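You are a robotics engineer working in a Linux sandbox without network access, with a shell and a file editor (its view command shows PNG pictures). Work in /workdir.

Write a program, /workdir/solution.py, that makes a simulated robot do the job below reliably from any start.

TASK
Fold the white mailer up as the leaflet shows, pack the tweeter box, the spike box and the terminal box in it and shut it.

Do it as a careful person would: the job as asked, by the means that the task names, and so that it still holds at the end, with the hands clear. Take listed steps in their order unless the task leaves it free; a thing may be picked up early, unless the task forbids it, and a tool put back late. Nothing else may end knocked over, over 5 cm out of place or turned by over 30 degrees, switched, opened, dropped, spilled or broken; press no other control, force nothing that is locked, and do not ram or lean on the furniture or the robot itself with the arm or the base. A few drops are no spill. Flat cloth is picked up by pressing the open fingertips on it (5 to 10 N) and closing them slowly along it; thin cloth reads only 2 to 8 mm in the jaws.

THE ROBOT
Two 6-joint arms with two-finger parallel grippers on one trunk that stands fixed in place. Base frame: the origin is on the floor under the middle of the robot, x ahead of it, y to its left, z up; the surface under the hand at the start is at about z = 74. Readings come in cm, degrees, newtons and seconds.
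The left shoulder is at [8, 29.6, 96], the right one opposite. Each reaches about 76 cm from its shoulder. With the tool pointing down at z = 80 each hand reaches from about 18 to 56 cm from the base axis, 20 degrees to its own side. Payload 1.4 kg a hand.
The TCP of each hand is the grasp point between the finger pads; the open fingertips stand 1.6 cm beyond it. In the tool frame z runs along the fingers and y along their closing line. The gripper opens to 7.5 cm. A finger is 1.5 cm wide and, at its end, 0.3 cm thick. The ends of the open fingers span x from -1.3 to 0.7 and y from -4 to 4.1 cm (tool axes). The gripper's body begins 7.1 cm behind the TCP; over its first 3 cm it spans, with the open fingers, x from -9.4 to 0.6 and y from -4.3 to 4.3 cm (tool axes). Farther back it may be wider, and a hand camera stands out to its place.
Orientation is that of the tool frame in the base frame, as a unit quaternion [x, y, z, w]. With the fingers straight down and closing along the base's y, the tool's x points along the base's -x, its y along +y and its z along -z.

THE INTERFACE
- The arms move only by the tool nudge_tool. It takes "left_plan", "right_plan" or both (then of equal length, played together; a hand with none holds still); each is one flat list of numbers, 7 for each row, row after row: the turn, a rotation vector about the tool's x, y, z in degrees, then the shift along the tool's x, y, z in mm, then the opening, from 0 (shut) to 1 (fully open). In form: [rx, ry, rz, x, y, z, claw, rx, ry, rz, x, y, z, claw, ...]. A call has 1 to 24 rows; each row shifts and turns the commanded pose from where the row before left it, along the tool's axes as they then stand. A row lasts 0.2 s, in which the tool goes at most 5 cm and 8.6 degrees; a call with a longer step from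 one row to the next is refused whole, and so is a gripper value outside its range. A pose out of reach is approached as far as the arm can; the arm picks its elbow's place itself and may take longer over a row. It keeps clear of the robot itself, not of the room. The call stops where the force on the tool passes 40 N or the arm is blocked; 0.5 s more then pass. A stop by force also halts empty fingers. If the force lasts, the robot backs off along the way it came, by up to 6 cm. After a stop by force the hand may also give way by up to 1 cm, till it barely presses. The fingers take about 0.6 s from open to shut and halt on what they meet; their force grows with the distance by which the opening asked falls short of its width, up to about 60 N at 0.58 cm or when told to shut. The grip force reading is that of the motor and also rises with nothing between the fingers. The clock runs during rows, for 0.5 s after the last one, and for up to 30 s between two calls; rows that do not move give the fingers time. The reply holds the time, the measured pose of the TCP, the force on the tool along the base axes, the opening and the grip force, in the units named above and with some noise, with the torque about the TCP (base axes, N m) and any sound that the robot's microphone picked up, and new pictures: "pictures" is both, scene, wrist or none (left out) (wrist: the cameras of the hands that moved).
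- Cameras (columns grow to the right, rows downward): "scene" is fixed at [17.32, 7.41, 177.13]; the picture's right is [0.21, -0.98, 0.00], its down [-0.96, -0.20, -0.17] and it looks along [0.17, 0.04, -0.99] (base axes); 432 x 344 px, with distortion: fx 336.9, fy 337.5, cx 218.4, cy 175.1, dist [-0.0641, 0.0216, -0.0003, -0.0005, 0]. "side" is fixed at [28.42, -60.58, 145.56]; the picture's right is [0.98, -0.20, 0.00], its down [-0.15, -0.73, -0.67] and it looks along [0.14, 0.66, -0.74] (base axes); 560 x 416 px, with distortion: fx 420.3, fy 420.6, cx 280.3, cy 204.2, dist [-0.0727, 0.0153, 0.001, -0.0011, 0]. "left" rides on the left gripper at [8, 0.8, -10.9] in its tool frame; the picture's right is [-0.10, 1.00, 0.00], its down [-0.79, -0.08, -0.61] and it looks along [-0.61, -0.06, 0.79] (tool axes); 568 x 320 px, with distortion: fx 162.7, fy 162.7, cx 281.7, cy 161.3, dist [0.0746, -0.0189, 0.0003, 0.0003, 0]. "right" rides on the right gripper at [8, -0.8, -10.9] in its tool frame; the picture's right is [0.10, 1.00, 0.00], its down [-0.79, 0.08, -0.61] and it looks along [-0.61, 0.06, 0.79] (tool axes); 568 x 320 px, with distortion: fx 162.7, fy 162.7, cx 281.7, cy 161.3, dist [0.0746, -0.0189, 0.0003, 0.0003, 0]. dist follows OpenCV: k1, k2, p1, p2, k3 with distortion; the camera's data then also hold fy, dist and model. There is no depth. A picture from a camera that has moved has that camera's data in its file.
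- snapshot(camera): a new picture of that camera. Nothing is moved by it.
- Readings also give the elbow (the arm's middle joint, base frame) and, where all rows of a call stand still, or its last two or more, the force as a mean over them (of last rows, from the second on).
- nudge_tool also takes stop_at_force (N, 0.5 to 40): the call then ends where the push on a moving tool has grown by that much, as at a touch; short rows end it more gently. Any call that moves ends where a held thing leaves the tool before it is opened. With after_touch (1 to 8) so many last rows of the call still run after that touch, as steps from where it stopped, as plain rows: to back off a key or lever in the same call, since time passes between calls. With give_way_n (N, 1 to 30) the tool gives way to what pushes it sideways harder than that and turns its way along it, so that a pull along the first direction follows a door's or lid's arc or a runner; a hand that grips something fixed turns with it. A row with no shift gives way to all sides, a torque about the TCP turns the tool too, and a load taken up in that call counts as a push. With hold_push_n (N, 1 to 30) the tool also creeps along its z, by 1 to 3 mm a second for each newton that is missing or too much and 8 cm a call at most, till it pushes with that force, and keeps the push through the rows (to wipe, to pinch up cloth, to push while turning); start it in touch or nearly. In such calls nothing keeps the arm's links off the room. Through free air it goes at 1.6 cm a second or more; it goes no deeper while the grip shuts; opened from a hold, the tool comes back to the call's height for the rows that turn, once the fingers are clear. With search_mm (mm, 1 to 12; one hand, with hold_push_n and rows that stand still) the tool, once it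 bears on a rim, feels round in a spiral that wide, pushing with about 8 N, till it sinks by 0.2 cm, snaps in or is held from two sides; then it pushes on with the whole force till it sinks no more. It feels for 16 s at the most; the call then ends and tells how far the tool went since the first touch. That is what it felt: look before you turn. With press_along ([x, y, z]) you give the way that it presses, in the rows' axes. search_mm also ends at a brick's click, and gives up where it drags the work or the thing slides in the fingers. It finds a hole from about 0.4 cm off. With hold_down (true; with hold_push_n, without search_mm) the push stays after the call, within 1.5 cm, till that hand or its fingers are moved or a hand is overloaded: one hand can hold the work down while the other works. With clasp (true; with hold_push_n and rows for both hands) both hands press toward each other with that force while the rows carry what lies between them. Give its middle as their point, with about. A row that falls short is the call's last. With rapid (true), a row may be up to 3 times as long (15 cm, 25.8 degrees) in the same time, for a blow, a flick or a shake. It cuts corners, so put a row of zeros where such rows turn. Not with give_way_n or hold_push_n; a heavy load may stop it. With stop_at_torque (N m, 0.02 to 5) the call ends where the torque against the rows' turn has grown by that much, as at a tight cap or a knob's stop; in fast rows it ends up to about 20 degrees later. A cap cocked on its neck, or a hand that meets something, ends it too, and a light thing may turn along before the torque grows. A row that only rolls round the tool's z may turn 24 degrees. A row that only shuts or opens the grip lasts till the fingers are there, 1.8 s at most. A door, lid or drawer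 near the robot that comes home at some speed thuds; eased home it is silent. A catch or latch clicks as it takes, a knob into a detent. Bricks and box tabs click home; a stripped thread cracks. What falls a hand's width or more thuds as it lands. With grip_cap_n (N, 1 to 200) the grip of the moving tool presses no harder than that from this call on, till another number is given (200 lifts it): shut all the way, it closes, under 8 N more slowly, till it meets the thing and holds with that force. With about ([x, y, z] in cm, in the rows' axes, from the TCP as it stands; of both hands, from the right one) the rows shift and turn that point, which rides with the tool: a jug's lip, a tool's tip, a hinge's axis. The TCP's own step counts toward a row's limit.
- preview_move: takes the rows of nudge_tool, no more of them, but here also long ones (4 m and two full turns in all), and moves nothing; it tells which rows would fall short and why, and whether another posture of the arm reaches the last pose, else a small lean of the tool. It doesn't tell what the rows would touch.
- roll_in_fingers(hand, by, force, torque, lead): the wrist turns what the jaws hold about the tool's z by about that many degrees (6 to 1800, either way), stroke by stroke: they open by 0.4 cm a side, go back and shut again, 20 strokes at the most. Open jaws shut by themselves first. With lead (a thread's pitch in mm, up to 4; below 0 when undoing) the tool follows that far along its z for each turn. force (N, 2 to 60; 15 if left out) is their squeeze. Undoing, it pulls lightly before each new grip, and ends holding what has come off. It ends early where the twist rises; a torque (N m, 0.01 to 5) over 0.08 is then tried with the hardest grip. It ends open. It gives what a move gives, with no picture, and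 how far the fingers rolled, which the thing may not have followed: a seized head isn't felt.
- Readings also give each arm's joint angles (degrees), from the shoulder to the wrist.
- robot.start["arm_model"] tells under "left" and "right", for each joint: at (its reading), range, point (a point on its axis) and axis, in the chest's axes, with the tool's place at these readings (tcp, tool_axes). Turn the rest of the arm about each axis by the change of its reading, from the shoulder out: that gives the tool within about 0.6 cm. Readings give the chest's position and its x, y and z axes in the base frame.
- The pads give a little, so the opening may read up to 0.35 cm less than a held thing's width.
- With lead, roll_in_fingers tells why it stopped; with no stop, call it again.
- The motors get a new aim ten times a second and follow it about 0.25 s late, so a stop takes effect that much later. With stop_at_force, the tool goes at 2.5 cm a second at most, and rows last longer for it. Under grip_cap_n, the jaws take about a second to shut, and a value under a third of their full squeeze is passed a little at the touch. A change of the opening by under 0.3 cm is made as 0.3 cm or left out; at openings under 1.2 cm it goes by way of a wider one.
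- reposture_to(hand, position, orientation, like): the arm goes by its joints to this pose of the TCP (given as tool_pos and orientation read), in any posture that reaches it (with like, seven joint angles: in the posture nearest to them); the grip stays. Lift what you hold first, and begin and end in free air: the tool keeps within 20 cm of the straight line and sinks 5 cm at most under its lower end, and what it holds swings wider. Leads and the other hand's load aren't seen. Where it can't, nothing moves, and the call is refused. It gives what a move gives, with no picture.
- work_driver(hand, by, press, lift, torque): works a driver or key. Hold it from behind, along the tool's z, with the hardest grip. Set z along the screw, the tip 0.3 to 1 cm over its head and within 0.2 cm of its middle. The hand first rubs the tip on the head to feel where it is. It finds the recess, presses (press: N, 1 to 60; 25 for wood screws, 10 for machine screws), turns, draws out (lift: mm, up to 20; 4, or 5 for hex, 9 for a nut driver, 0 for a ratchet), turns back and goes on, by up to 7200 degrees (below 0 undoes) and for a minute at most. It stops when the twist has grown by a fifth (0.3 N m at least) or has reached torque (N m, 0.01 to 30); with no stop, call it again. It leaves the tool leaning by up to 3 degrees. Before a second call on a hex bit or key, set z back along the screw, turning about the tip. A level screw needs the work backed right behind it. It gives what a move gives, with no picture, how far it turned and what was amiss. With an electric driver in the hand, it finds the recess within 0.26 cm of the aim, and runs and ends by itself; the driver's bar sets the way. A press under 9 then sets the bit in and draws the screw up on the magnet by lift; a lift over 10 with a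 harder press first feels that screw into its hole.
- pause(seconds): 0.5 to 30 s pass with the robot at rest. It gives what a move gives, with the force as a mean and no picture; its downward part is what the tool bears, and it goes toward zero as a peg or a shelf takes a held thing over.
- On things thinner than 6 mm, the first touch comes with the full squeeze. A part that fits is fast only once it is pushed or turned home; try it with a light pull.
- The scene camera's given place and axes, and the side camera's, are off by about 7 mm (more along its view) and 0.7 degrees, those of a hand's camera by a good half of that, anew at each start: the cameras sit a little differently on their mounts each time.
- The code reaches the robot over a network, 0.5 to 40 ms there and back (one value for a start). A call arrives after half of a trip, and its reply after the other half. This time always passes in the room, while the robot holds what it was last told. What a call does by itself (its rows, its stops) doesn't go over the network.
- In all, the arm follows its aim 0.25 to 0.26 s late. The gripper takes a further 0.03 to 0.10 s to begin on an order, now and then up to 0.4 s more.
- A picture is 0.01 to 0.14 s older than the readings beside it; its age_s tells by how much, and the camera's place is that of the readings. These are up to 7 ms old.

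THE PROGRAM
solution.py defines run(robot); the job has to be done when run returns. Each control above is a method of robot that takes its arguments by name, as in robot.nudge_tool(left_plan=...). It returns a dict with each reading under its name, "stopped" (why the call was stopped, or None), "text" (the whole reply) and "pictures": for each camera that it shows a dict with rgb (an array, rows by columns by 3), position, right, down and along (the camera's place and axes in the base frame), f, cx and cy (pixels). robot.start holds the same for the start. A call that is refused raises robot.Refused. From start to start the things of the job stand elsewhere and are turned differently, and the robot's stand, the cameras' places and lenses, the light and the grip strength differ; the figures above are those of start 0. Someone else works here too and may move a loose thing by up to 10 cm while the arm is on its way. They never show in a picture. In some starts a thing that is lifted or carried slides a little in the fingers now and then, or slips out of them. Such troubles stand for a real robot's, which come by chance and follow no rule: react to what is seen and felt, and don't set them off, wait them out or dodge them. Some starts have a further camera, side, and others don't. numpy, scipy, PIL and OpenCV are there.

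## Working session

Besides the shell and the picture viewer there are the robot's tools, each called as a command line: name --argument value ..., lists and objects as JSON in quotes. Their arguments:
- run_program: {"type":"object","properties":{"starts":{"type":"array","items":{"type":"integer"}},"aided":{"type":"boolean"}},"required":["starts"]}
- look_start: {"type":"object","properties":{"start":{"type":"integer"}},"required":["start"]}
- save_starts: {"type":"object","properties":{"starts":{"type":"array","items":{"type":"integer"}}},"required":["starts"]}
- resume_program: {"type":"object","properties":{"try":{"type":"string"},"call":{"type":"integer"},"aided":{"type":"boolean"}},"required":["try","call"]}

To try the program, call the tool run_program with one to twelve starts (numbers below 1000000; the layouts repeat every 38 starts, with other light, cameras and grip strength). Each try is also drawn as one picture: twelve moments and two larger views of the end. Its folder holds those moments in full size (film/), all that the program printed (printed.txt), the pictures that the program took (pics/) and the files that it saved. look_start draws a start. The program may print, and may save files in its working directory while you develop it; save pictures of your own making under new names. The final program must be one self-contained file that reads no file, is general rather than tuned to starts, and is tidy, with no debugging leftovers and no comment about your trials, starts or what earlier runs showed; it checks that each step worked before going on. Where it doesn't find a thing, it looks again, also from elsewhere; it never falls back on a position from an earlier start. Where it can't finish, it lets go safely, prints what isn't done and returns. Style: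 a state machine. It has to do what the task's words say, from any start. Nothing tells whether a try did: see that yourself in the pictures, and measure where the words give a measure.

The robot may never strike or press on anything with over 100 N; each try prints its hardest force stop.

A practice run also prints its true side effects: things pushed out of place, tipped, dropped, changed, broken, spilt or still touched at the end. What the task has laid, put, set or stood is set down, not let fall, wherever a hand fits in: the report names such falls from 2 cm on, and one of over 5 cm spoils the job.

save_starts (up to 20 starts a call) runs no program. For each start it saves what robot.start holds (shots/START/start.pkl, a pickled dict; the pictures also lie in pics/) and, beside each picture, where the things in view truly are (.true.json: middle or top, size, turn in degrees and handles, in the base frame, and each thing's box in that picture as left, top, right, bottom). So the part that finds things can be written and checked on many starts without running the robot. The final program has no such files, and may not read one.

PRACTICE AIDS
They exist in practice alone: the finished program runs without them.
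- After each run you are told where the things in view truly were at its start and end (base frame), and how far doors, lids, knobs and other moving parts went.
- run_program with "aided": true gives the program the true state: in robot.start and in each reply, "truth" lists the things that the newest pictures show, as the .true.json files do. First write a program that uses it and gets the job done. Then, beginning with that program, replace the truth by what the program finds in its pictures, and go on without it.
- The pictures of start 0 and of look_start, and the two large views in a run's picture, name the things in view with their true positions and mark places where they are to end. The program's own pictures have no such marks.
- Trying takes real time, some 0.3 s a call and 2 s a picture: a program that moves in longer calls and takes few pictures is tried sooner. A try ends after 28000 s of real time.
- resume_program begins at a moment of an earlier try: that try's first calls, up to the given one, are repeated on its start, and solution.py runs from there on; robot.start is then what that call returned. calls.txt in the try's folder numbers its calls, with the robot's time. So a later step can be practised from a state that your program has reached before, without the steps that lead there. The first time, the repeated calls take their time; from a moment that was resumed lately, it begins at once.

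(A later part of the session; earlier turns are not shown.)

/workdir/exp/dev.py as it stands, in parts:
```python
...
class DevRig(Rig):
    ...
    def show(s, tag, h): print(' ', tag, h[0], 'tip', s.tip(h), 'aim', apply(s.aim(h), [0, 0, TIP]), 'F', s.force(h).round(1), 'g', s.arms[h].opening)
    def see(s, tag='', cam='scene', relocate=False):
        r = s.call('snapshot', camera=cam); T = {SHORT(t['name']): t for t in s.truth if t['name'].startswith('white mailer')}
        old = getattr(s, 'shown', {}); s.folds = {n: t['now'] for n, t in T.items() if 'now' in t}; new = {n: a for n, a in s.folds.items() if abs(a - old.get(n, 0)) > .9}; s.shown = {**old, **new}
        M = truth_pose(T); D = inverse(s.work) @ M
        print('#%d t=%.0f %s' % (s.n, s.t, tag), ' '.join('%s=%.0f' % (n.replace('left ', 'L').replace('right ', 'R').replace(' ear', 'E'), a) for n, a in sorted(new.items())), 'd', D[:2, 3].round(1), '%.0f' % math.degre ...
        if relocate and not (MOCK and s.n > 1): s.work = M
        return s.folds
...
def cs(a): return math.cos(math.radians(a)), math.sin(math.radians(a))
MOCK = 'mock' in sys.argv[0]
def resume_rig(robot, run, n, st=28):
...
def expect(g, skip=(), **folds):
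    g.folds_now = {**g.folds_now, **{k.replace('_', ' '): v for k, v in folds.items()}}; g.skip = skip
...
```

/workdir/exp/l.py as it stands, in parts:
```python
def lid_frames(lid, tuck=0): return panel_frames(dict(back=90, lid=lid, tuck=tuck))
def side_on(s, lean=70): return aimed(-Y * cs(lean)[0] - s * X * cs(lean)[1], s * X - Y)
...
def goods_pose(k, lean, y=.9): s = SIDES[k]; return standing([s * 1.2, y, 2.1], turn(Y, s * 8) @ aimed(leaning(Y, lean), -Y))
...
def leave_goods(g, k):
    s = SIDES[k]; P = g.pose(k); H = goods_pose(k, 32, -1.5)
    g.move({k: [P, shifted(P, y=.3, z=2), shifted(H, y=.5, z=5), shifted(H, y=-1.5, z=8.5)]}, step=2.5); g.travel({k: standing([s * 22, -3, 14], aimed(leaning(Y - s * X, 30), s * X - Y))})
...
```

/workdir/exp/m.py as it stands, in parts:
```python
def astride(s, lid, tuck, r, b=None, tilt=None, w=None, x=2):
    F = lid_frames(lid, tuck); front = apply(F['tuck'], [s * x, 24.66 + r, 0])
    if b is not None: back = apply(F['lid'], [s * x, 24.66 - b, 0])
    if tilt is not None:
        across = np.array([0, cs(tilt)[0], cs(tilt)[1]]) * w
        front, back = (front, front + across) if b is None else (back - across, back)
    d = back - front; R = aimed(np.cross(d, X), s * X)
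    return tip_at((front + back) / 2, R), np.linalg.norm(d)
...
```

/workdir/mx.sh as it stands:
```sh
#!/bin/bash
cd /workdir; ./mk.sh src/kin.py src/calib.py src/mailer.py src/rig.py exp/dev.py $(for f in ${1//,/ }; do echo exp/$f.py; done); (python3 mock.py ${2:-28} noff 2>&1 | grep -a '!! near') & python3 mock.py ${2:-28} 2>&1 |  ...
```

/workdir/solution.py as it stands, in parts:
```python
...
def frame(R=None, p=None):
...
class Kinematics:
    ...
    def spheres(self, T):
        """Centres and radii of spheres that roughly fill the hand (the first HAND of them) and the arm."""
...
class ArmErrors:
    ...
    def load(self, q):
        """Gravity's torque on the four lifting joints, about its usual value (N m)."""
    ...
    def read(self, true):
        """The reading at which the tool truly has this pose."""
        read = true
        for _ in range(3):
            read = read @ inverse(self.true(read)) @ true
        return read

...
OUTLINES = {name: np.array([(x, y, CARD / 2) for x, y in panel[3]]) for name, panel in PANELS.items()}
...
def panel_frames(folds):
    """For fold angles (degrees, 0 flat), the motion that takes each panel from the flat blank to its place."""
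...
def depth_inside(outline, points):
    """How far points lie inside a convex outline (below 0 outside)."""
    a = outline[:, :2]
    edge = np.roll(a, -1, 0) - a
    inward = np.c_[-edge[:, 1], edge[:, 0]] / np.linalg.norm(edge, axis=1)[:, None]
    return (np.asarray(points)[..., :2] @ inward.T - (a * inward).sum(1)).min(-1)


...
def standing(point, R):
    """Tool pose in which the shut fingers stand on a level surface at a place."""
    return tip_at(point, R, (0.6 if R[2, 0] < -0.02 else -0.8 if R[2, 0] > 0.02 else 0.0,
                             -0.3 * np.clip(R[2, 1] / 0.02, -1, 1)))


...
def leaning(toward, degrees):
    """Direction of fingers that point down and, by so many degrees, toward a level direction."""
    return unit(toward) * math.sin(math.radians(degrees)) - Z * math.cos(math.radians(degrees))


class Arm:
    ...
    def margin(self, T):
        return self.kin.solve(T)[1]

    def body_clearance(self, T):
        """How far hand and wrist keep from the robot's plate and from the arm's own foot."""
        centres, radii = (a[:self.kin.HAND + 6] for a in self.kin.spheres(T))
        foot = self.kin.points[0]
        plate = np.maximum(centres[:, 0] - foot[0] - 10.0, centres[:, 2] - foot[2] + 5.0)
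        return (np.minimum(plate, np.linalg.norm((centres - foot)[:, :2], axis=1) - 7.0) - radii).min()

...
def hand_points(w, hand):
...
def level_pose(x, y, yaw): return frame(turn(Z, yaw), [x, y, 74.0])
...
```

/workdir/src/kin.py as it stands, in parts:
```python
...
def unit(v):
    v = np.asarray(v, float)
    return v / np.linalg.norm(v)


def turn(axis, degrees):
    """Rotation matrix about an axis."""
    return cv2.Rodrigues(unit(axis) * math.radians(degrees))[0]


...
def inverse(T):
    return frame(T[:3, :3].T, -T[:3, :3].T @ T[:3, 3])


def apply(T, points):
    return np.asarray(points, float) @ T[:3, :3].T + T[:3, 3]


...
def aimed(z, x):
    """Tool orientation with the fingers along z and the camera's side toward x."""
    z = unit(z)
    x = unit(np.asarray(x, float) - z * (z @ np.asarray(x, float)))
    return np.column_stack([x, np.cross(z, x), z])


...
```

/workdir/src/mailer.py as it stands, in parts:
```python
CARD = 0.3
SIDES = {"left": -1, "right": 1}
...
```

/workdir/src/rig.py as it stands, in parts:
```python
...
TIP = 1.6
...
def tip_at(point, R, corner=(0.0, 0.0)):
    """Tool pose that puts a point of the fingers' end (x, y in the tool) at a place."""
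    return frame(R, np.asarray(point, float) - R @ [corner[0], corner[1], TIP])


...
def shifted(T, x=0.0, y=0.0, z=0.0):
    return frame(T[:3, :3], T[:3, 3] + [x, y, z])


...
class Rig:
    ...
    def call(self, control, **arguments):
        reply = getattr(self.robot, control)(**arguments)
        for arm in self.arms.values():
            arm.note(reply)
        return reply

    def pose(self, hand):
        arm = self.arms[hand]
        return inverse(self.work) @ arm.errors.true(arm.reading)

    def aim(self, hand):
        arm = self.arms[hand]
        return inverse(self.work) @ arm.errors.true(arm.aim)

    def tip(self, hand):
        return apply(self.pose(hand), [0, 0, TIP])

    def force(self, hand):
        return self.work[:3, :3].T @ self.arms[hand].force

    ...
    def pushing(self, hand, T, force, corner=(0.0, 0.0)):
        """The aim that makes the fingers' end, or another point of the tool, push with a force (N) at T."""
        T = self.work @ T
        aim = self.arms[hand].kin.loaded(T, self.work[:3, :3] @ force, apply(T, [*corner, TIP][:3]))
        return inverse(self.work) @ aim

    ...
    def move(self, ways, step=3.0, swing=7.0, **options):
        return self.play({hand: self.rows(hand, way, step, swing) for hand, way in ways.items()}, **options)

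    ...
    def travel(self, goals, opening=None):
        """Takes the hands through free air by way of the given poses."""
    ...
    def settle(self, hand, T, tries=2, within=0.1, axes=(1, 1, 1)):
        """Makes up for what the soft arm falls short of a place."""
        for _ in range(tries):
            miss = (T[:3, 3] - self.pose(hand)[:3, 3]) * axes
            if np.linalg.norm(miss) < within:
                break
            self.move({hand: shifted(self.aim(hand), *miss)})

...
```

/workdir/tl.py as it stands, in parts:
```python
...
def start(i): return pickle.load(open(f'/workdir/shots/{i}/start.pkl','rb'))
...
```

```bash
cd /workdir && cat mont.py | head -30; python3 mont.py L side,left all 0.75 3
```

```text
"""mont.py RUN cam x0,y0,x1,y1|all scale cols [first:last]"""
import sys,glob,cv2,numpy as np,os
d=sorted(glob.glob(f'/workdir/runs/{sys.argv[1]}*'))[-1] if sys.argv[1]!='L' else sorted(glob.glob('/workdir/runs/*'))[-1]
fs=sorted(f for c in sys.argv[2].split(',') for f in (glob.glob(f'{d}/pics/*_{c}.png') if c!='film' else glob.glob(f'{d}/film/*.png')))
if len(sys.argv)>6:
    a=sys.argv[6]; fs=eval(f'fs[{a}]') if ':' in a else [fs[int(k)] for k in a.split(',')]
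sc=float(sys.argv[4]);cols=int(sys.argv[5]);ims=[]
for f in fs:
    im=cv2.imread(f)
    if 'left.' in f or 'right.' in f: im=im[::-1,::-1]
    if sys.argv[3]!='all': x0,y0,x1,y1=map(int,sys.argv[3].split(',')); im=im[y0:y1,x0:x1]
    im=cv2.resize(im,None,fx=sc,fy=sc,interpolation=cv2.INTER_CUBIC); cv2.putText(im,os.path.basename(f)[:-4],(3,14),0,.45,(0,0,255),1); ims.append(im)
H=max(i.shape[0] for i in ims);W=max(i.shape[1] for i in ims)
ims=[np.pad(i,((0,H-i.shape[0]),(0,W-i.shape[1]),(0,0))) for i in ims]
while len(ims)%cols: ims.append(ims[0]*0)
o=np.vstack([np.hstack(ims[k:k+cols]) for k in range(0,len(ims),cols)]); cv2.imwrite('/workdir/tmp/a.png',o); print(d,len(fs),o.shape)
/workdir/runs/073_start28 9 (936, 1278, 3)
```

View /workdir/tmp/a.png

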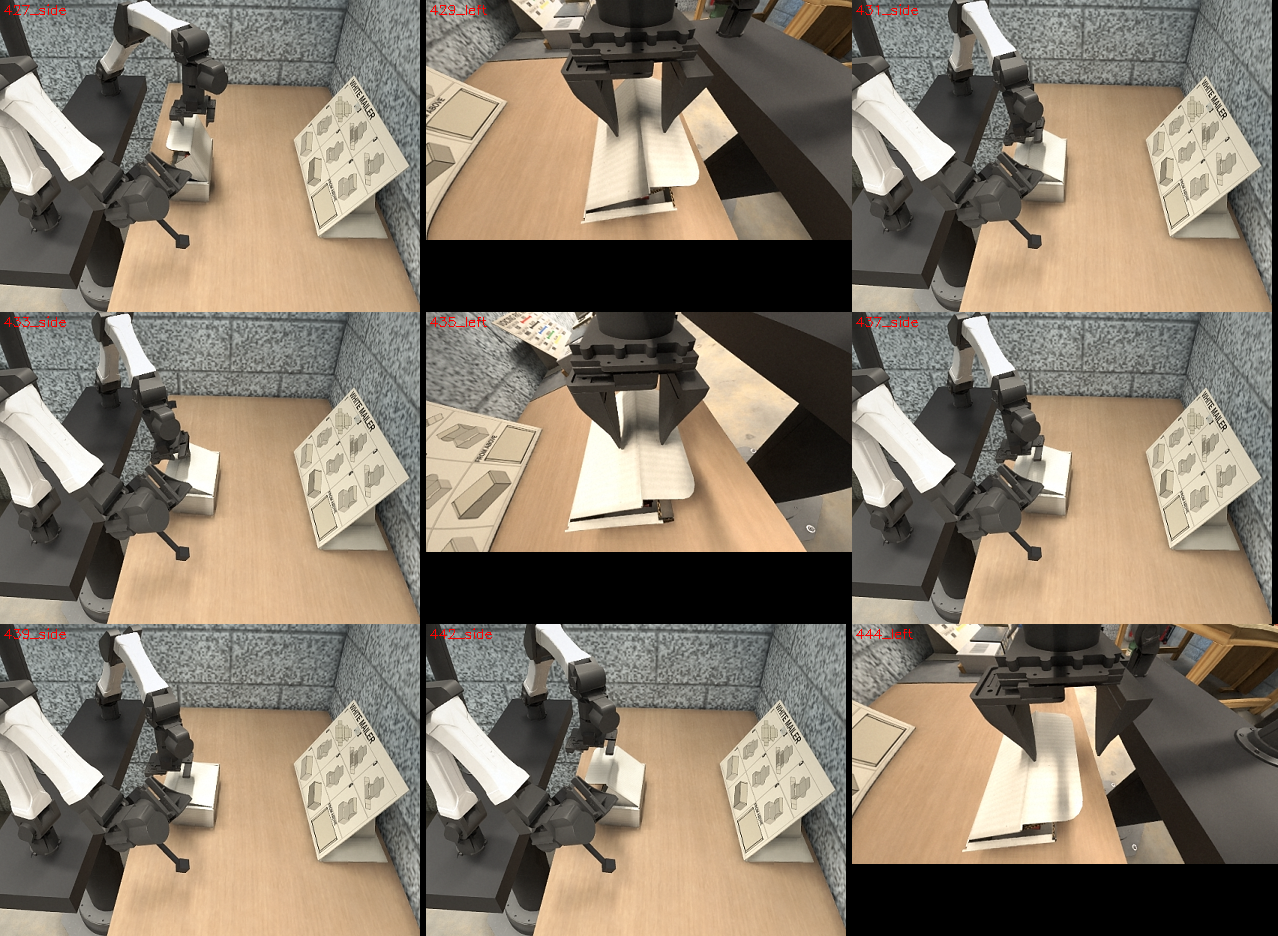

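```bash
cd /workdir && cat >> exp/m.py <<'E'
def tuck_grip(s, lid, tuck=0, back=0):
    R = side_on(s, 45); return lid_frames(lid, tuck)['tuck'] @ tip_at([0, 26.66, CARD / 2] - R[:, 2] * back, R)
def lid_from_grip(g, s):
    c = apply(g.pose(HAND[s]) @ inverse(tuck_grip(s, 0)), [0, 5.9, 18.9]); return math.degrees(math.atan2(5.9 - c[1], c[2] - 7.47))
def crease_tuck(g, s, lid, top=110, to=30):
    h = HAND[s]; G = tuck_grip(s, lid)
    g.travel({h: [shifted(tuck_grip(s, lid, back=7), x=s * 7, z=-3), tuck_grip(s, lid, back=7)]}, 5); g.move({h: G}, step=2); g.settle(h, G, 2, .3)
    miss = g.aim(h)[:3, 3] - g.pose(h)[:3, 3]; g.move({h: [0] * 2}, grip_cap_n=200); g.see('grip %s %s' % (miss, g.force(h)), cam='side')
    def K(l, t, down, ahead):
        F = lid_frames(l)['lid']; T = tuck_grip(s, l, t); c = apply(inverse(T), apply(F, [0, 24.66, 0]))
        return shifted(g.pushing(h, T, F[:3, :3] @ [0, -down, ahead], c), *miss)
    g.move({h: [K(lid, 0, 8, 0)] + [K(lid + (-5 - lid) * k, 60 * k, 9, -1) for k in np.linspace(0, 1, 7)[1:]]}, step=1.5); g.see('half %.0f %s' % (lid_from_grip(g, s), g.force(h)), cam='side')
    g.move({h: [K(-5, t, 9, -1) for t in (70, 80, 90, 100)]}, step=1.5); l = lid_from_grip(g, s); g.see('100 %.0f %s' % (l, g.force(h)), cam='side')
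    g.move({h: [K(-5, top + l + 5, 9, -1)]}, step=1.5); g.see('top %.0f %s' % (lid_from_grip(g, s), g.force(h)), cam='side')
    g.move({h: [K(-5 + (to + 5) * k, top + (63 - top) * min(1, 2 * k), 9 - 4.5 * k, 1.6 * min(1, 2 * k)) for k in np.linspace(0, 1, 9)[1:]]}, step=1.5); g.see('lid %.0f %s' % (lid_from_grip(g, s), g.force(h)), cam='side')
    g.move({h: K(12, 63, 0, 0)}, step=1.5); P = g.aim(h); g.move({h: [4, 4, shifted(P, *-P[:3, 2] * 8)]}, step=2); g.see('free', cam='side')
def shut(g, s, lid, tuck, debug=True):
    h = HAND[s]; K = lambda *a, **k: astride(s, *a, **k)
    def go(way, tag, step=1.2, cam='side'):
        g.move({h: way}, step=step)
        if debug: g.see('%s is %s aim %s F %s g %s' % (tag, g.tip(h), apply(g.aim(h), [0, 0, TIP]), g.force(h), g.arms[h].opening), cam=cam)
    S = K(lid, tuck, 4.8, tilt=-8, w=7.5)[0]
    g.travel({h: [shifted(S, x=s * 14, y=-2, z=3), shifted(S, z=3)]}, 7.5); g.settle(h, shifted(S, z=3), 1, .3)
    go([K(lid, tuck, 4.8, tilt=-8, w=7.5), K(lid + 6, (tuck + 95) / 2, 4.8, tilt=-8, w=7.5), K(lid + 10, 95, 4.8, tilt=-8, w=7)], 'level')
    go([K(32, 103, 4.8, 5)], 'astride', cam=h)
    go([K(44, 110, 4.8, 6)], 'near')
    go([K(54, 113, 4.8, 6.2)], 'enter')
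    go([K(62, 108, 4.3, 6)], 'in', cam=h)
    go([K(66, 108, 4, 5, 12, 7.5), K(75, 90, 4, 3.8, 5, 7.5)], 'push')
    T = K(90, 90, 4, 3.5, 0, 7.5)[0]
    go([K(85, 90, 4, 3.5, 0, 7.5), g.pushing(h, T, -Z * 10)], 'home')
    g.call('pause', seconds=2)
    go([T, shifted(T, z=3), shifted(T, z=10)], 'off'); g.call('pause', seconds=3); g.see('later', cam=h)
E
cat > exp/m1.py <<'E'
def run(robot):
    g = resume_rig(robot, '072', 340)
    expect(g, ('base',), front=90, back=90, lid=-15, tuck=0, left_wing=99, right_wing=99, **{f'{s}_{k}': 90 for s in SIDES for k in ('front_ear', 'back_ear', 'outer', 'top', 'inner')})
    leave_goods(g, 'left'); lid = g.see(relocate=True).get('lid', -15) if not MOCK else -15
    expect(g, ('base', 'lid', 'tuck', 'wing')); crease_tuck(g, 1, lid)
    g.move({'right': shifted(g.aim('right'), x=12)}); f = g.see(relocate=True)
    shut(g, -1, f.get('lid', 12), f.get('tuck', 63))
E
./mx.sh lib,h,l,m,m1
```

```text
  !! body 0.2 right call 356
  !! margin right (np.float64(-3.730339478538667), 3) [ 13.02 -22.56 178.73 -53.28  54.99 -87.56]
  File "/workdir/mock.py", line 25, in <module>
    os.makedirs('/workdir/tmp/mock',exist_ok=True); os.chdir('/workdir/tmp/mock'); m=Mock(int(sys.argv[1])); S.run(m); print('mock done',m.calls,'calls',m.r['time_s'])
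  File "/workdir/solution.py", line 879, in run
  File "/workdir/solution.py", line 465, in move
  File "/workdir/solution.py", line 639, in _scan_play
  File "/workdir/solution.py", line 537, in play
    if m[0] < 0: print('  !! margin', h, m, s.arms[h].kin.solve(p[m[1]][0])[0]); assert m[0] > -3
AssertionError
  !! near call 341 l plate-front 0.4 row 0; l plate-left top 0.6 row 0; l plate-left inner 0.6 row 0; l plate-left wing -0.1 row 0; l plate-lid 0.4 row 3
```

```bash
cd /workdir && cat > tmp/t1.py <<'E'
import sys,pickle; sys.argv=['mock']
src=open('/workdir/solution.py').read(); exec(src)
s0=pickle.load(open('/workdir/shots/28/start.pkl','rb'))
A=Arm('right',s0,frame(None,[0,0,96])); print(A.kin.range)
for bx in (36,38,41,44):
  for lean in (45,55):
    W=level_pose(bx,0,-90); out=[]
    for l,t,back in [(-15,0,7),(-15,0,0),(-5,60,0),(-5,115,0),(30,63,0),(12,63,0),(12,63,5)]:
        R=side_on(1,lean); T=W@lid_frames(l,t)['tuck']@tip_at([0,26.66,.15]-R[:,2]*back,R)
        out.append('%5.1f/%4.1f'%(A.margin(T),A.body_clearance(T)))
    print(bx,lean,*out)
E
python3 tmp/t1.py
```

```text
[[-148.  173.]
 [ -88.  118.]
 [   2.  175.]
 [ -88.   88.]
 [   2.  178.]
 [-118.  118.]]
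36 45 -14.6/28.1  14.8/26.9  35.5/11.7 -37.1/ 0.4 -27.3/-1.3  19.1/ 6.1   8.5/ 2.2
36 55  10.5/27.6  31.5/26.5  32.6/10.9 -34.6/ 1.7 -29.3/-1.1  13.8/ 5.6   6.5/ 1.5
38 45 -23.0/30.1   5.4/28.9  39.0/12.0 -33.6/ 2.2 -24.3/-1.3  20.2/ 6.1  11.3/ 3.5
38 55   3.1/29.6  25.9/28.6  36.4/11.4 -30.9/ 3.5 -25.7/-1.1  15.5/ 5.7  10.0/ 3.1
41 45 -35.9/31.1 -13.8/31.1  44.6/12.8 -28.5/ 4.9 -19.7/-1.2  22.2/ 6.8  16.0/ 5.6
41 55 -17.1/32.6  12.9/31.6  42.5/13.4 -25.6/ 6.3 -20.3/-0.8  18.2/ 6.6  15.5/ 5.5
44 45 -48.9/31.9 -27.5/31.9  47.3/14.9 -23.4/ 7.7 -15.1/ 0.5  24.6/ 7.3  21.2/ 7.0
44 55 -30.7/33.2  -7.5/33.0  46.6/13.5 -20.4/ 9.1 -15.1/ 1.8  21.2/ 6.6  19.2/ 7.4
```

```bash
cd /workdir && cat > exp/m.py <<'E'
def astride(s, lid, tuck, r, b=None, tilt=None, w=None, x=1.5, lean=15):
    F = lid_frames(lid, tuck); front = apply(F['tuck'], [s * x, 24.66 + r, 0])
    if b is not None: back = apply(F['lid'], [s * x, 24.66 - b, 0])
    if tilt is not None:
        across = np.array([0, cs(tilt)[0], cs(tilt)[1]]) * w
        front, back = (front, front + across) if b is None else (back - across, back)
    d = back - front; R = turn(d, s * lean) @ aimed(np.cross(d, X), s * X)
    return tip_at((front + back) / 2, R, (.3, 0)), np.linalg.norm(d)
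def tuck_grip(s, lid, tuck=0, back=0):
    R = side_on(s, 68); return lid_frames(lid, tuck)['tuck'] @ tip_at([s * (4.5 + back), 26.5, CARD / 2], R)
def lid_from_grip(g, s):
    c = apply(g.pose(HAND[s]) @ inverse(tuck_grip(s, 0)), [0, 5.9, 18.9]); return math.degrees(math.atan2(5.9 - c[1], c[2] - 7.47))
def crease_tuck(g, s, lid, top=110, at=-16):
    h = HAND[s]; G = tuck_grip(s, lid)
    g.travel({h: tuck_grip(s, lid, back=8)}, 5); g.move({h: G}, step=2); g.settle(h, G, 2, .3)
    miss = g.aim(h)[:3, 3] - g.pose(h)[:3, 3]; g.move({h: [0] * 2}, grip_cap_n=200); g.see('grip %s %s' % (miss, g.force(h)), cam='side')
    def K(l, t, down, ahead):
        F = lid_frames(l)['lid']; T = tuck_grip(s, l, t); c = apply(inverse(T), apply(F, [s * 4.5, 24.66, 0]))
        return shifted(g.pushing(h, T, F[:3, :3] @ [0, -down, ahead], c), *miss)
    g.move({h: [K(lid, 0, 8, 0)] + [K(lid + (at - lid) * k, 60 * k, 9, -1.7) for k in np.linspace(0, 1, 7)[1:]]}, step=1.5); g.see('half %.0f %s' % (lid_from_grip(g, s), g.force(h)), cam='side')
    g.move({h: [K(at, t, 9, -1.7) for t in (70, 80, 90, 100)]}, step=1.5); l = lid_from_grip(g, s); g.see('100 %.0f %s' % (l, g.force(h)), cam='side')
    g.move({h: [K(at, top + l - at, 9, -1.7)]}, step=1.5); g.see('top %.0f %s' % (lid_from_grip(g, s), g.force(h)), cam='side')
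    g.move({h: [K(at, 90, 8, -1), K(at, 75, 6, -.5), K(at, 63, 0, 0)]}, step=1.5); P = g.aim(h); g.move({h: [3, 3, shifted(P, x=s * 8)]}, step=2); g.see('free', cam='side')
def hold_goods(g, k, force=15):
    s = SIDES[k]; T = goods_pose(k, 28, .4); H = shifted(T, y=-3.6, z=6.8)
    g.travel({k: [shifted(H, x=s * 14, z=1), H, shifted(T, y=-1.3, z=3)]}, 0)
    g.move({k: shifted(T, z=.8)}, step=1.5); g.settle(k, shifted(T, z=.8), 1, .3)
    miss = (g.aim(k)[:3, 3] - g.pose(k)[:3, 3]) * [1, 1, 0]
    g.move({k: [shifted(T, *miss), shifted(g.pushing(k, T, -Z * force), *miss)]}, step=.6); g.show('hold', k); return miss
def leave_goods(g, k):
    s = SIDES[k]; P = g.pose(k); H = shifted(goods_pose(k, 28, .4), y=-3.6, z=6.8)
    g.move({k: [P, shifted(P, y=-.5, z=2), shifted(H, z=.7), shifted(H, x=s * 20, z=1.5)]}, step=2.5)
def wing(g, s, lid, debug=True):
    h = HAND[s]; F = lid_frames(lid + 9)['lid']; R = side_on(s, 78)
    def K(u, z, back, push=0):
        w = max(0, z - back); T = F @ tip_at([s * (9.22 + u), 18.8, .15 + z - w / 2], R)
        return g.pushing(h, T, F[:3, :3] @ unit([-s * z, 0, u]) * push), w
    S = K(3.6, -4, 0)[0]
    g.travel({h: [shifted(S, x=s * 8, y=-8), shifted(S, x=s * 7)]}, 0); g.move({h: S}, step=2)
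    ways = [[K(3.6, 0, 0, 1), K(3.3, 2.2, -1, 2), K(2.4, 3.5, -2.5, 2)], [K(.8, 3.9, -3, 2), K(-1, 3.5, -3, 2)], [K(-2.3, 2.4, -2, 2), K(-3.1, 1, -1, 1), K(-3.4, .1, -.5), K(-3.4, .1, -.5)]]
    for way in ways if debug else [sum(ways, [])]:
        g.move({h: way}, step=1.2)
        if debug: g.see('%s %s g %s' % (apply(inverse(F), g.tip(h)), g.force(h), g.arms[h].opening), cam=h)
    g.call('pause', seconds=1)
    g.move({h: [K(-3, 1.2, -1.5), K(-2, 2.6, -2), K(1, 3, -2.5), K(9, 3, -2.5)]}, step=1.5); g.see('wing', cam=h)
def shut(g, s, lid, tuck, debug=True):
    h = HAND[s]; K = lambda *a, **k: astride(s, *a, **k)
    def go(way, tag, step=1.2, cam='side'):
        g.move({h: way}, step=step)
        if debug: g.see('%s is %s aim %s F %s g %s' % (tag, g.tip(h), apply(g.aim(h), [0, 0, TIP]), g.force(h), g.arms[h].opening), cam=cam)
    S = K(lid, tuck, 5, tilt=5, w=7.5)[0]
    g.travel({h: [shifted(S, x=s * 14, y=-2, z=3), shifted(S, z=2.5)]}, 7.5); g.settle(h, shifted(S, z=2), 1, .3)
    go([K(lid, tuck, 5, tilt=5, w=7.5), K(lid + 6, (tuck + 103) / 2, 5, tilt=-2, w=7.5), K(lid + 9, 103, 5, tilt=-8, w=7.5)], 'level')
    go([K(5, 105, 4.8, 2.3), K(18, 106, 4.8, 3.6), K(32, 107, 4.8, 5)], 'astride', cam=h)
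    go([K(44, 110, 4.8, 6)], 'near')
    go([K(54, 113, 4.8, 6.2)], 'enter')
    go([K(62, 108, 4.3, 6)], 'in', cam=h)
    go([K(66, 108, 4, 5, 12, 7.5), K(75, 90, 4, 3.8, 5, 7.5)], 'push')
    T = K(90, 90, 4, 3.5, 0, 7.5)[0]
    go([K(85, 90, 4, 3.5, 0, 7.5), g.pushing(h, T, -Z * 10)], 'home')
    g.call('pause', seconds=2)
    go([T, shifted(T, z=3), shifted(T, z=10)], 'off'); g.call('pause', seconds=3); g.see('later', cam=h)
E
cat > exp/m1.py <<'E'
def run(robot):
    g = resume_rig(robot, '071', 303); g.see(relocate=True)
    expect(g, ('base', 'tuck'), front=90, back=90, lid=-19, **{f'{s}_{k}': 90 for s in SIDES for k in ('front_ear', 'back_ear', 'outer', 'top', 'inner')})
    crease_tuck(g, 1, -19); lid = g.see(relocate=True).get('lid', -16)
    expect(g, ('base',), tuck=63, lid=-10); hold_goods(g, 'right'); g.see(cam='right')
    expect(g, ('left wing',)); wing(g, -1, lid)
    expect(g, ('base',), left_wing=99); leave_goods(g, 'right'); lid = g.see(relocate=True).get('lid', -14)
    hold_goods(g, 'left')
    expect(g, ('right wing',)); wing(g, 1, lid)
    expect(g, ('base',), right_wing=99); leave_goods(g, 'left'); f = g.see(relocate=True)
    expect(g, ('base', 'lid', 'tuck', 'wing')); shut(g, 1, f.get('lid', -12), f.get('tuck', 63))
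E
./mx.sh lib,h,l,m,m1
```

```text
mock done 39 calls 87.09999999999998
  !! near call 320 r plate-tuck 0.2 row 17
  !! near call 321 r arm-tuck -1.7 row 1
  !! near call 322 r arm-tuck -1.9 row 1
  !! near call 330 l finger-lid -0.1 row 4; l finger-tuck 0.1 row 4
  !! near call 333 l finger-lid -0.1 row 0; l finger-tuck 0.5 row 0
  !! near call 335 r arm-tuck -1.9 row 0
  !! near call 337 l plate-tuck 0.2 row 17; l finger-left wing 0.5 row 17
  !! near call 338 l arm-tuck -1.6 row 1
  !! near call 339 l arm-tuck -1.8 row 1
  !! near call 346 r finger-lid -0.1 row 4; r finger-tuck 0.1 row 3
  !! near call 349 r finger-lid -0.1 row 0; r finger-tuck 0.6 row 0
  !! near call 351 l arm-tuck -1.8 row 0
```

```bash
cd /workdir && cat > tmp/t1.py <<'E'
import sys,pickle; sys.argv=['mock']
src=open('/workdir/solution.py').read(); exec(src)
s0=pickle.load(open('/workdir/shots/28/start.pkl','rb'))
A=Arm('right',s0,frame(None,[0,0,96]))
for bx in (37,41):
  for lean in (-10,0,10,20,30):
   for x in (2,-2):
    W=level_pose(bx,0,-90); out=[]
    for l,t,back in [(-15,0,6),(-15,20,6),(-15,35,6),(-15,0,0),(-15,20,0),(-15,110,0),(-5,110,0),(25,63,0),(10,63,0),(10,63,7)]:
        R=side_on(1,lean); T=W@lid_frames(l,t)['tuck']@tip_at([x,26.66,.15]-R[:,2]*back,R)
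        out.append('%4.0f/%2.0f'%(A.margin(T),A.body_clearance(T)))
    print(bx,'%3d'%lean,'%2d'%x,*out)
E
python3 tmp/t1.py
```

```text
37 -10  2 -101/22  -56/21  -21/20  -77/24  -36/23   -4/ 3  -36/ 2    8/ 1   20/ 7   15/ 6
37 -10 -2 -111/20  -68/19  -35/20  -88/22  -48/21    0/ 3  -32/ 3    6/ 1   19/ 7   15/ 6
37   0  2  -87/24  -38/24    7/20  -64/26  -19/24   -5/ 1  -32/ 1   11/ 1   28/ 7   21/ 7
37   0 -2  -96/23  -49/23  -12/20  -74/24  -30/23   -0/ 2  -27/ 1   16/ 1   26/ 7   20/ 7
37  10  2  -73/27  -21/24   22/19  -51/27    3/24   -8/ 1  -31/-0    3/ 1   39/ 8   30/ 7
37  10 -2  -80/25  -29/24   17/19  -59/25  -13/24   -2/ 1  -25/ 0   10/ 1   36/ 8   28/ 7
37  20  2  -57/29    4/24   33/20  -37/28   18/24  -11/ 0  -32/-1   -4/ 1   31/ 8   22/ 7
37  20 -2  -62/28   -9/24   31/20  -43/26   12/24   -5/ 1  -25/-0    3/ 1   40/ 8   31/ 7
37  30  2  -42/29   17/24   43/20  -22/28   29/24  -14/ 1  -33/-0  -10/ 1   25/ 7   13/ 3
37  30 -2  -44/29   16/24   43/20  -26/27   27/24   -8/ 1  -26/-0   -3/ 1   33/ 7   21/ 6
41 -10  2 -114/22  -67/23  -29/23  -91/25  -47/25    2/ 6  -26/ 5   14/ 2   24/ 7   18/ 9
41 -10 -2 -124/21  -78/20  -43/21 -101/23  -59/23    7/ 6  -22/ 6   11/ 2   22/ 7   17/ 9
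41   0  2 -101/25  -50/25   -8/24  -79/27  -32/26   -0/ 5  -24/ 4   12/ 2   33/ 7   25/ 9
41   0 -2 -110/23  -60/23  -20/24  -88/25  -42/24    5/ 5  -19/ 4   18/ 2   31/ 7   24/ 9
41  10  2  -87/27  -33/27   17/23  -66/28  -16/27   -3/ 4  -24/ 3    5/ 1   43/ 8   36/ 8
41  10 -2  -94/26  -41/26    7/23  -74/27  -25/26    2/ 5  -19/ 4   11/ 1   41/ 8   34/ 8
41  20  2  -73/29  -16/27   30/23  -53/29    2/28   -6/ 4  -25/ 3   -1/ 1   36/ 8   25/ 8
41  20 -2  -78/28  -22/27   26/23  -59/28   -8/27   -1/ 4  -20/ 3    5/ 1   44/ 8   33/ 8
41  30  2  -58/30    7/27   39/23  -38/30   21/28   -8/ 4  -26/ 3   -6/ 1   30/ 7   17/ 5
41  30 -2  -60/29   -3/27   39/23  -42/29   15/28   -3/ 5  -20/ 3    0/ 1   37/ 7   25/ 8
```

```bash
cd /workdir && cat > tmp/t2.py <<'E'
import sys,pickle,itertools; sys.argv=['mock']
src=open('/workdir/solution.py').read(); exec(src)
s0=pickle.load(open('/workdir/shots/28/start.pkl','rb'))
A=Arm('right',s0,frame(None,[0,0,96])); W=level_pose(38,0,-90)
walls=dict(front=90,back=90,**{f'{s} {k}':90 for s in SIDES for k in ('front ear','back ear','outer','top','inner')})
P0,tag=hand_points(0,'right'); P0=P0[tag!='tip']
def clear(T,F,names):
    c,r=A.kin.spheres(W@T); c=apply(inverse(W),c[13:]); P=np.vstack([apply(T,P0),c]); rad=np.r_[np.zeros(len(P0)),r[13:]]
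    o=[]
    for n in names:
        p=apply(inverse(F[n]),P); o.append((np.hypot(np.maximum(0,-depth_inside(OUTLINES[n],p)),p[:,2]-.15)-rad-.15).min())
    return min(o)
F=panel_frames({**walls,'lid':-7,'tuck':63,'right wing':99}); res=[]
for x,y,az,lean,roll in itertools.product((0,2,4.5),(-2,-.5,1,2.5),(0,20,40,60,80),(25,32,39,46),(-40,0,40)):
    d=turn(Z,az)@Y; R=aimed(leaning(d,lean),-d)@turn(Z,roll); T=standing([x,y,2.1],R)
    if A.margin(W@T)<3: continue
    w=clear(T,F,['front','right inner','right top'])
    if w<.8: continue
    res.append((min(clear(T,F,['tuck','lid']),clear(T,F,['right wing'])+1,A.body_clearance(W@T)+2),w,x,y,az,lean,roll))
for r in sorted(res,reverse=True)[:25]: print(np.array(r))
E
python3 tmp/t2.py
```

```text
[ 3.1   0.93  0.    1.    0.   46.    0.  ]
[ 2.59  0.93  2.    1.    0.   46.    0.  ]
[ 2.27  0.89  0.   -0.5   0.   39.    0.  ]
[ 2.16  0.89  2.   -0.5   0.   39.    0.  ]
[ 1.53  1.91  0.    2.5   0.   46.    0.  ]
[ 1.43  1.91  2.    2.5   0.   46.    0.  ]
[ 1.11  0.89  4.5  -0.5   0.   39.    0.  ]
[ 1.02  1.09  0.    2.5  20.   46.    0.  ]
[ 0.93  1.09  2.    2.5  20.   46.    0.  ]
[ 0.68  1.91  0.    1.    0.   39.    0.  ]
[ 0.57  1.91  2.    1.    0.   39.    0.  ]
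[ 0.43  1.    4.5   1.    0.   39.    0.  ]
[ 0.3  1.   0.   1.  20.  39.   0. ]
[ 0.2  1.   2.   1.  20.  39.   0. ]
[ 0.06  0.8   4.5   1.   20.   39.    0.  ]
[-0.21  1.75  0.   -0.5   0.   32.    0.  ]
[-0.32  1.75  2.   -0.5   0.   32.    0.  ]
[-0.45  1.15  0.   -0.5  20.   32.    0.  ]
[-0.47  1.5   4.5  -0.5   0.   32.    0.  ]
[-0.57  1.15  2.   -0.5  20.   32.    0.  ]
[ -0.59   0.94   0.    -0.5   40.    25.   -40.  ]
[-0.71  1.15  4.5  -0.5  20.   32.    0.  ]
[ -0.72   0.94   2.    -0.5   40.    25.   -40.  ]
[-0.73  1.04  0.    1.   40.   46.   40.  ]
[ -0.89   0.94   4.5   -0.5   40.    25.   -40.  ]
```

```bash
cd /workdir && python3 - <<'E'
s=open('exp/m.py').read()
a=s.index('def hold_goods'); b=s.index('def wing')
s=s[:a]+'''def goods_way(k):
    s = SIDES[k]; H = shifted(goods_pose(k, 29, -3.3), z=6.9)
    return [shifted(H, x=s * 16, z=1.2), H, shifted(goods_pose(k, 35, -1.6), z=3.4), goods_pose(k, 41, .5)]
def hold_goods(g, k, force=15):
    *way, T = goods_way(k)
    g.travel({k: way}, 0)
    g.move({k: shifted(T, z=.8)}, step=1.5); g.settle(k, shifted(T, z=.8), 1, .3)
    miss = (g.aim(k)[:3, 3] - g.pose(k)[:3, 3]) * [1, 1, 0]
    g.move({k: [shifted(T, *miss), shifted(g.pushing(k, T, -Z * force), *miss)]}, step=.6); g.show('hold', k); return miss
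def leave_goods(g, k):
    way = goods_way(k)[2::-1]; g.move({k: [g.pose(k)] + [shifted(T, z=.6) for T in way] + [shifted(way[-1], x=SIDES[k] * 5, z=1)]}, step=2.5)
'''+s[b:]
open('exp/m.py','w').write(s)
E
./mx.sh lib,h,l,m,m1
```

```text
  !! body -0.2 left call 339
  !! body -0.2 left call 351
mock done 39 calls 89.29999999999997
  !! near call 320 r plate-tuck 0.1 row 17
  !! near call 330 l finger-lid -0.1 row 4; l finger-tuck 0.1 row 4
  !! near call 333 l finger-lid -0.1 row 0; l finger-tuck 0.5 row 0
  !! near call 337 l plate-tuck -0.1 row 17; l finger-left wing 0.4 row 18
  !! near call 346 r finger-lid -0.1 row 4; r finger-tuck 0.1 row 3
  !! near call 349 r finger-lid -0.1 row 0; r finger-tuck 0.6 row 0
```

```bash
cd /workdir && sed -i 's/goods_pose(k, 29, -3.3), z=6.9/goods_pose(k, 30, -3.8), z=6.7/; s/goods_pose(k, 41, .5)/goods_pose(k, 39.5, .5)/' exp/m.py && ./mx.sh lib,h,l,m,m1
```

```text
  !! body 0.0 left call 339
  !! body 0.0 left call 351
mock done 39 calls 89.29999999999997
  !! near call 320 r plate-tuck 0.6 row 17
  !! near call 330 l finger-lid -0.1 row 4; l finger-tuck 0.1 row 4
  !! near call 333 l finger-lid -0.1 row 0; l finger-tuck 0.5 row 0
  !! near call 337 l plate-tuck 0.6 row 17
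  !! near call 346 r finger-lid -0.1 row 4; r finger-tuck 0.1 row 3
  !! near call 349 r finger-lid -0.1 row 0; r finger-tuck 0.6 row 0
```

resume_program --try "071_start28" --call 303 --aided true

```text
start 28: the program ran to its end; ended at 544 s after 72 calls; force stops 0; side effects: none; picture: runs/074_start28/film.png
truly, at the start (base frame, cm): white mailer middle [35.5, 1.8, 74.1], turned -90.0 degrees; tweeter box middle [50.2, 34.7, 74.9], turned 11.0 degrees; white mailer inside top [35.9, 1.8, 74.3], turned -90.0 degrees; spike box middle [58.6, -23.6, 74.8], turned 80.0 degrees; terminal box middle [41.7, -29.9, 74.8], turned 43.0 degrees; white mailer left outer wall middle [35.4, 15.8, 74.1], turned to -0.0 degrees (shut 90.0, open 0.0); white mailer left front ear middle [26.0, 14.4, 74.1], turned to -0.0 degrees (shut 90.0, open 0.0); white mailer left wall top middle [35.4, 19.8, 74.1], turned to 0.0 degrees (shut 90.0, open 0.0); red lead middle [36.4, -63.0, 74.3]; white mailer front wall middle [25.9, 1.8, 74.1], turned to -0.0 degrees (shut 90.0, open 0.0); white mailer left back ear middle [44.8, 14.5, 74.1], turned to 0.0 degrees (shut 90.0, open 0.0); white mailer left inner wall middle [35.4, 23.7, 74.1], turned to 0.0 degrees (shut 90.0, open 0.0); white mailer back wall middle [45.0, 1.8, 74.1], turned to -0.0 degrees (shut 90.0, open 0.0); red plug middle [48.8, -60.6, 74.7], turned -90.0 degrees; red plug middle [48.8, -65.4, 74.7], turned -90.0 degrees; white mailer right front ear middle [26.1, -10.9, 74.1], turned to -0.0 degrees (shut 90.0, open 0.0)
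truly, at the end (base frame, cm): white mailer middle [36.0, -0.1, 74.1], turned -91.0 degrees; terminal box middle [36.5, -6.5, 75.1], turned 2.0 degrees; white mailer tuck flap middle [30.1, 0.0, 87.7], turned to 63.8 degrees (shut 90.0, open 0.0); white mailer lid middle [37.5, -0.2, 85.2], turned to 47.9 degrees (shut 90.0, open 0.0); white mailer right lid wing middle [35.5, -9.1, 83.2], turned to 94.5 degrees (shut 90.0, open 0.0); white mailer left wall top middle [36.2, 9.9, 81.5], turned to 88.5 degrees (shut 90.0, open 0.0); white mailer left lid wing middle [35.9, 8.8, 83.2], turned to 95.4 degrees (shut 90.0, open 0.0); white mailer right wall top middle [35.8, -10.2, 81.5], turned to 82.3 degrees (shut 90.0, open 0.0); white mailer left outer wall middle [36.2, 10.2, 77.8], turned to 89.6 degrees (shut 90.0, open 0.0); white mailer front wall middle [30.2, 0.0, 77.8], turned to 90.5 degrees (shut 90.0, open 0.0); white mailer right inner wall middle [35.8, -9.8, 77.9], turned to 97.1 degrees (shut 90.0, open 0.0); white mailer right outer wall middle [35.8, -10.5, 77.8], turned to 89.7 degrees (shut 90.0, open 0.0); white mailer back wall middle [41.9, -0.3, 77.8], turned to 91.0 degrees (shut 90.0, open 0.0)
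truly, parts that move: white mailer left outer wall turns from 90 (shut) to 0 (open) degrees: -0 at the start, -0 to 89.6 on the way, 89.6 at the end; white mailer left front ear turns from 90 (shut) to 0 (open) degrees: -0 at the start, -0 to 89.5 on the way, 89.5 at the end; white mailer left wall top turns from 90 (shut) to 0 (open) degrees: 0 at the start, 0 to 89.6 on the way, 88.5 at the end; white mailer front wall turns from 90 (shut) to 0 (open) degrees: -0 at the start, -0 to 90.7 on the way, 90.5 at the end; white mailer left back ear turns from 90 (shut) to 0 (open) degrees: 0 at the start, 0 to 89.5 on the way, 89.5 at the end; white mailer left inner wall turns from 90 (shut) to 0 (open) degrees: 0 at the start, 0 to 90.9 on the way, 90.9 at the end; white mailer back wall turns from 90 (shut) to 0 (open) degrees: -0 at the start, -0 to 91.1 on the way, 91 at the end; white mailer right front ear turns from 90 (shut) to 0 (open) degrees: -0 at the start, -0 to 89.5 on the way, 89.5 at the end
#304 t=36  LbackE=90 Linner=90 Louter=90 Ltop=90 lid=-19 RbackE=90 Rinner=96 Router=90 Rtop=84 d [0. 0.] 0 
#309 t=445 grip [ 0.32 -0.37  0.38] [-0.3  0.6  0.4] back=89 d [0. 0.] 0 
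#311 t=449 half -12 [ 1.7  1.9 10.2] back=91 lid=-15 tuck=56 d [ 0. -0.] 0 
#313 t=451 100 -12 [ 0.2 -0.4  9.5] tuck=98 d [ 0.1 -0.1] 1 
#315 t=452 top -16 [ 1.7 -0.1  8. ] lid=-19 tuck=111 d [ 0.1 -0.1] 1 
#318 t=457 free lid=-18 tuck=56 d [-0.  -0.2] 0 
#319 t=457   d [-0.  -0.2] 0 
  hold r tip [1.67 0.26 2.32] aim [ 7.02 -5.24 -3.17] F [ 1.2 -2.9 17.1] g 0.0
#324 t=468  front=91 LfrontE=90 RfrontE=90 d [-0.  0.] -0 
#328 t=476 [-12.18  19.13   0.08] [-1.3  1.8 -1.8] g 5.97 Lwing=36 lid=-3 d [-0.  0.] -0 
#330 t=478 [-8.46 19.63 -0.08] [-2.2  1.9  0. ] g 6.65 Lwing=100 lid=-14 d [-0.  0.] -0 
#332 t=480 [-6.48 19.82 -0.18] [-2.2  0.   0.9] g 0.64 back=89 Lwing=172 lid=-12 d [0. 0.] -0 
#335 t=485 wing Lwing=96 lid=-14 d [-0.  0.] -0 
#337 t=489   d [0. 0.] -0 
  hold l tip [-1.5   0.17  1.86] aim [-6.54 -4.95 -3.27] F [-1.  -3.  17.9] g 0.0
#345 t=508 [11.85 18.56 -0.07] [ 2.89  2.31 -1.9 ] g 5.98 back=91 lid=0 Rwing=34 d [-0. -0.] -0 
#347 t=510 [ 8.31 18.98 -0.23] [ 1.79  1.71 -0.7 ] g 6.39 lid=-9 Rwing=107 d [-0. -0.] -0 
#349 t=511 [ 6.01 19.04  0.18] [ 2.71 -1.59  1.7 ] g 0.62 back=89 Linner=91 lid=-7 Rinner=97 Rtop=82 Rwing=172 tuck=55 d [-0. -0.] -0 
#352 t=516 wing lid=-12 Rwing=95 d [-0. -0.] -0 
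#354 t=520   d [ 0. -0.] -0 
#358 t=526 level is [ 1.23  5.19 18.89] aim [ 1.22  5.24 17.71] F [0.4 0.9 2.3] g 7.5 back=90 lid=-2 tuck=93 d [0. 0.] 0 
#360 t=529 astride is [ 1.11 -0.57 14.45] aim [ 1.21 -0.4  13.41] F [ 1.61 -1.39  1.4 ] g 6.07 back=91 Ltop=89 lid=26 tuck=103 d [-0. -0.] -0 
#362 t=530 near is [ 1.06 -1.08 12.76] aim [ 1.21 -1.03 11.55] F [-0.6 -0.2  5.1] g 6.41 lid=35 tuck=109 d [-0. -0.] 0 
#364 t=531 enter is [ 1.11 -1.59 11.17] aim [ 1.21 -1.43 10.19] F [-0.6 -0.7  3.5] g 6.4 lid=46 tuck=113 d [-0. -0.] 0 
#366 t=532 in is [ 1.05 -1.79 10.38] aim [ 1.21 -1.98  9.47] F [ 0.1 -0.5  3.5] g 6.41 lid=51 tuck=115 d [-0. -0.] 0 
#368 t=534 push is [ 0.65 -3.54 10.62] aim [ 1.21 -5.18  9.34] F [1.59 1.21 1.1 ] g 7.5 lid=48 tuck=105 d [-0.4 -1.2] -1 
#370 t=535 home is [ 0.78 -4.76  8.33] aim [ 3.04 -7.37  5.29] F [ 0.6 -0.6 10.6] g 7.46 lid=81 tuck=64 d [-0.4 -1.2] -1 
#373 t=541 off is [ 1.16 -5.5  17.42] aim [ 1.21 -5.79 17.7 ] F [ 0.3 -0.1 -0.4] g 7.47 lid=48 d [-0.3 -1.3] -1 
#375 t=544 later  d [-0.3 -1.3] -1
```

```bash
cd /workdir && cat > exp/m2.py <<'E'
def run(robot):
    g = resume_rig(robot, '074', 360); s = 1; h = 'right'; K = lambda *a, **k: astride(s, *a, **k)
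    miss = np.zeros(3)
    def go(way, tag, step=1.2, cam='side', settle=False):
        g.move({h: [(shifted(T, *miss), w) for T, w in way]}, step=step)
        if settle:
            g.settle(h, way[-1][0], 2, .25); miss[:] = g.aim(h)[:3, 3] - way[-1][0][:3, 3]
        g.see('%s is %s want %s F %s g %s' % (tag, g.tip(h), apply(way[-1][0], [0, 0, TIP]), g.force(h), g.arms[h].opening), cam=cam)
    go([K(44, 110, 4.8, 6)], 'near', settle=True)
    go([K(54, 111, 4.6, 6)], 'enter')
    go([K(64, 106, 4.0, 6)], 'in', cam=h, settle=True)
    go([K(68, 108, 4, 5.8, 12, 7.5)], 'open'); go([K(77, 90, 4, 4.5, 5, 7.5)], 'push')
    T = K(90, 90, 4, 3.5, 0, 7.5)[0]
    go([K(85, 90, 4, 3.5, 0, 7.5), (g.pushing(h, T, -Z * 10), 7.5)], 'home')
    g.call('pause', seconds=2)
    go([(t, 7.5) for t in (T, shifted(T, z=3), shifted(T, z=10))], 'off'); g.call('pause', seconds=3); g.see('later', cam=h)
E
./mx.sh lib,h,l,m,m2
```

```text
mock done 7 calls 9.5
```

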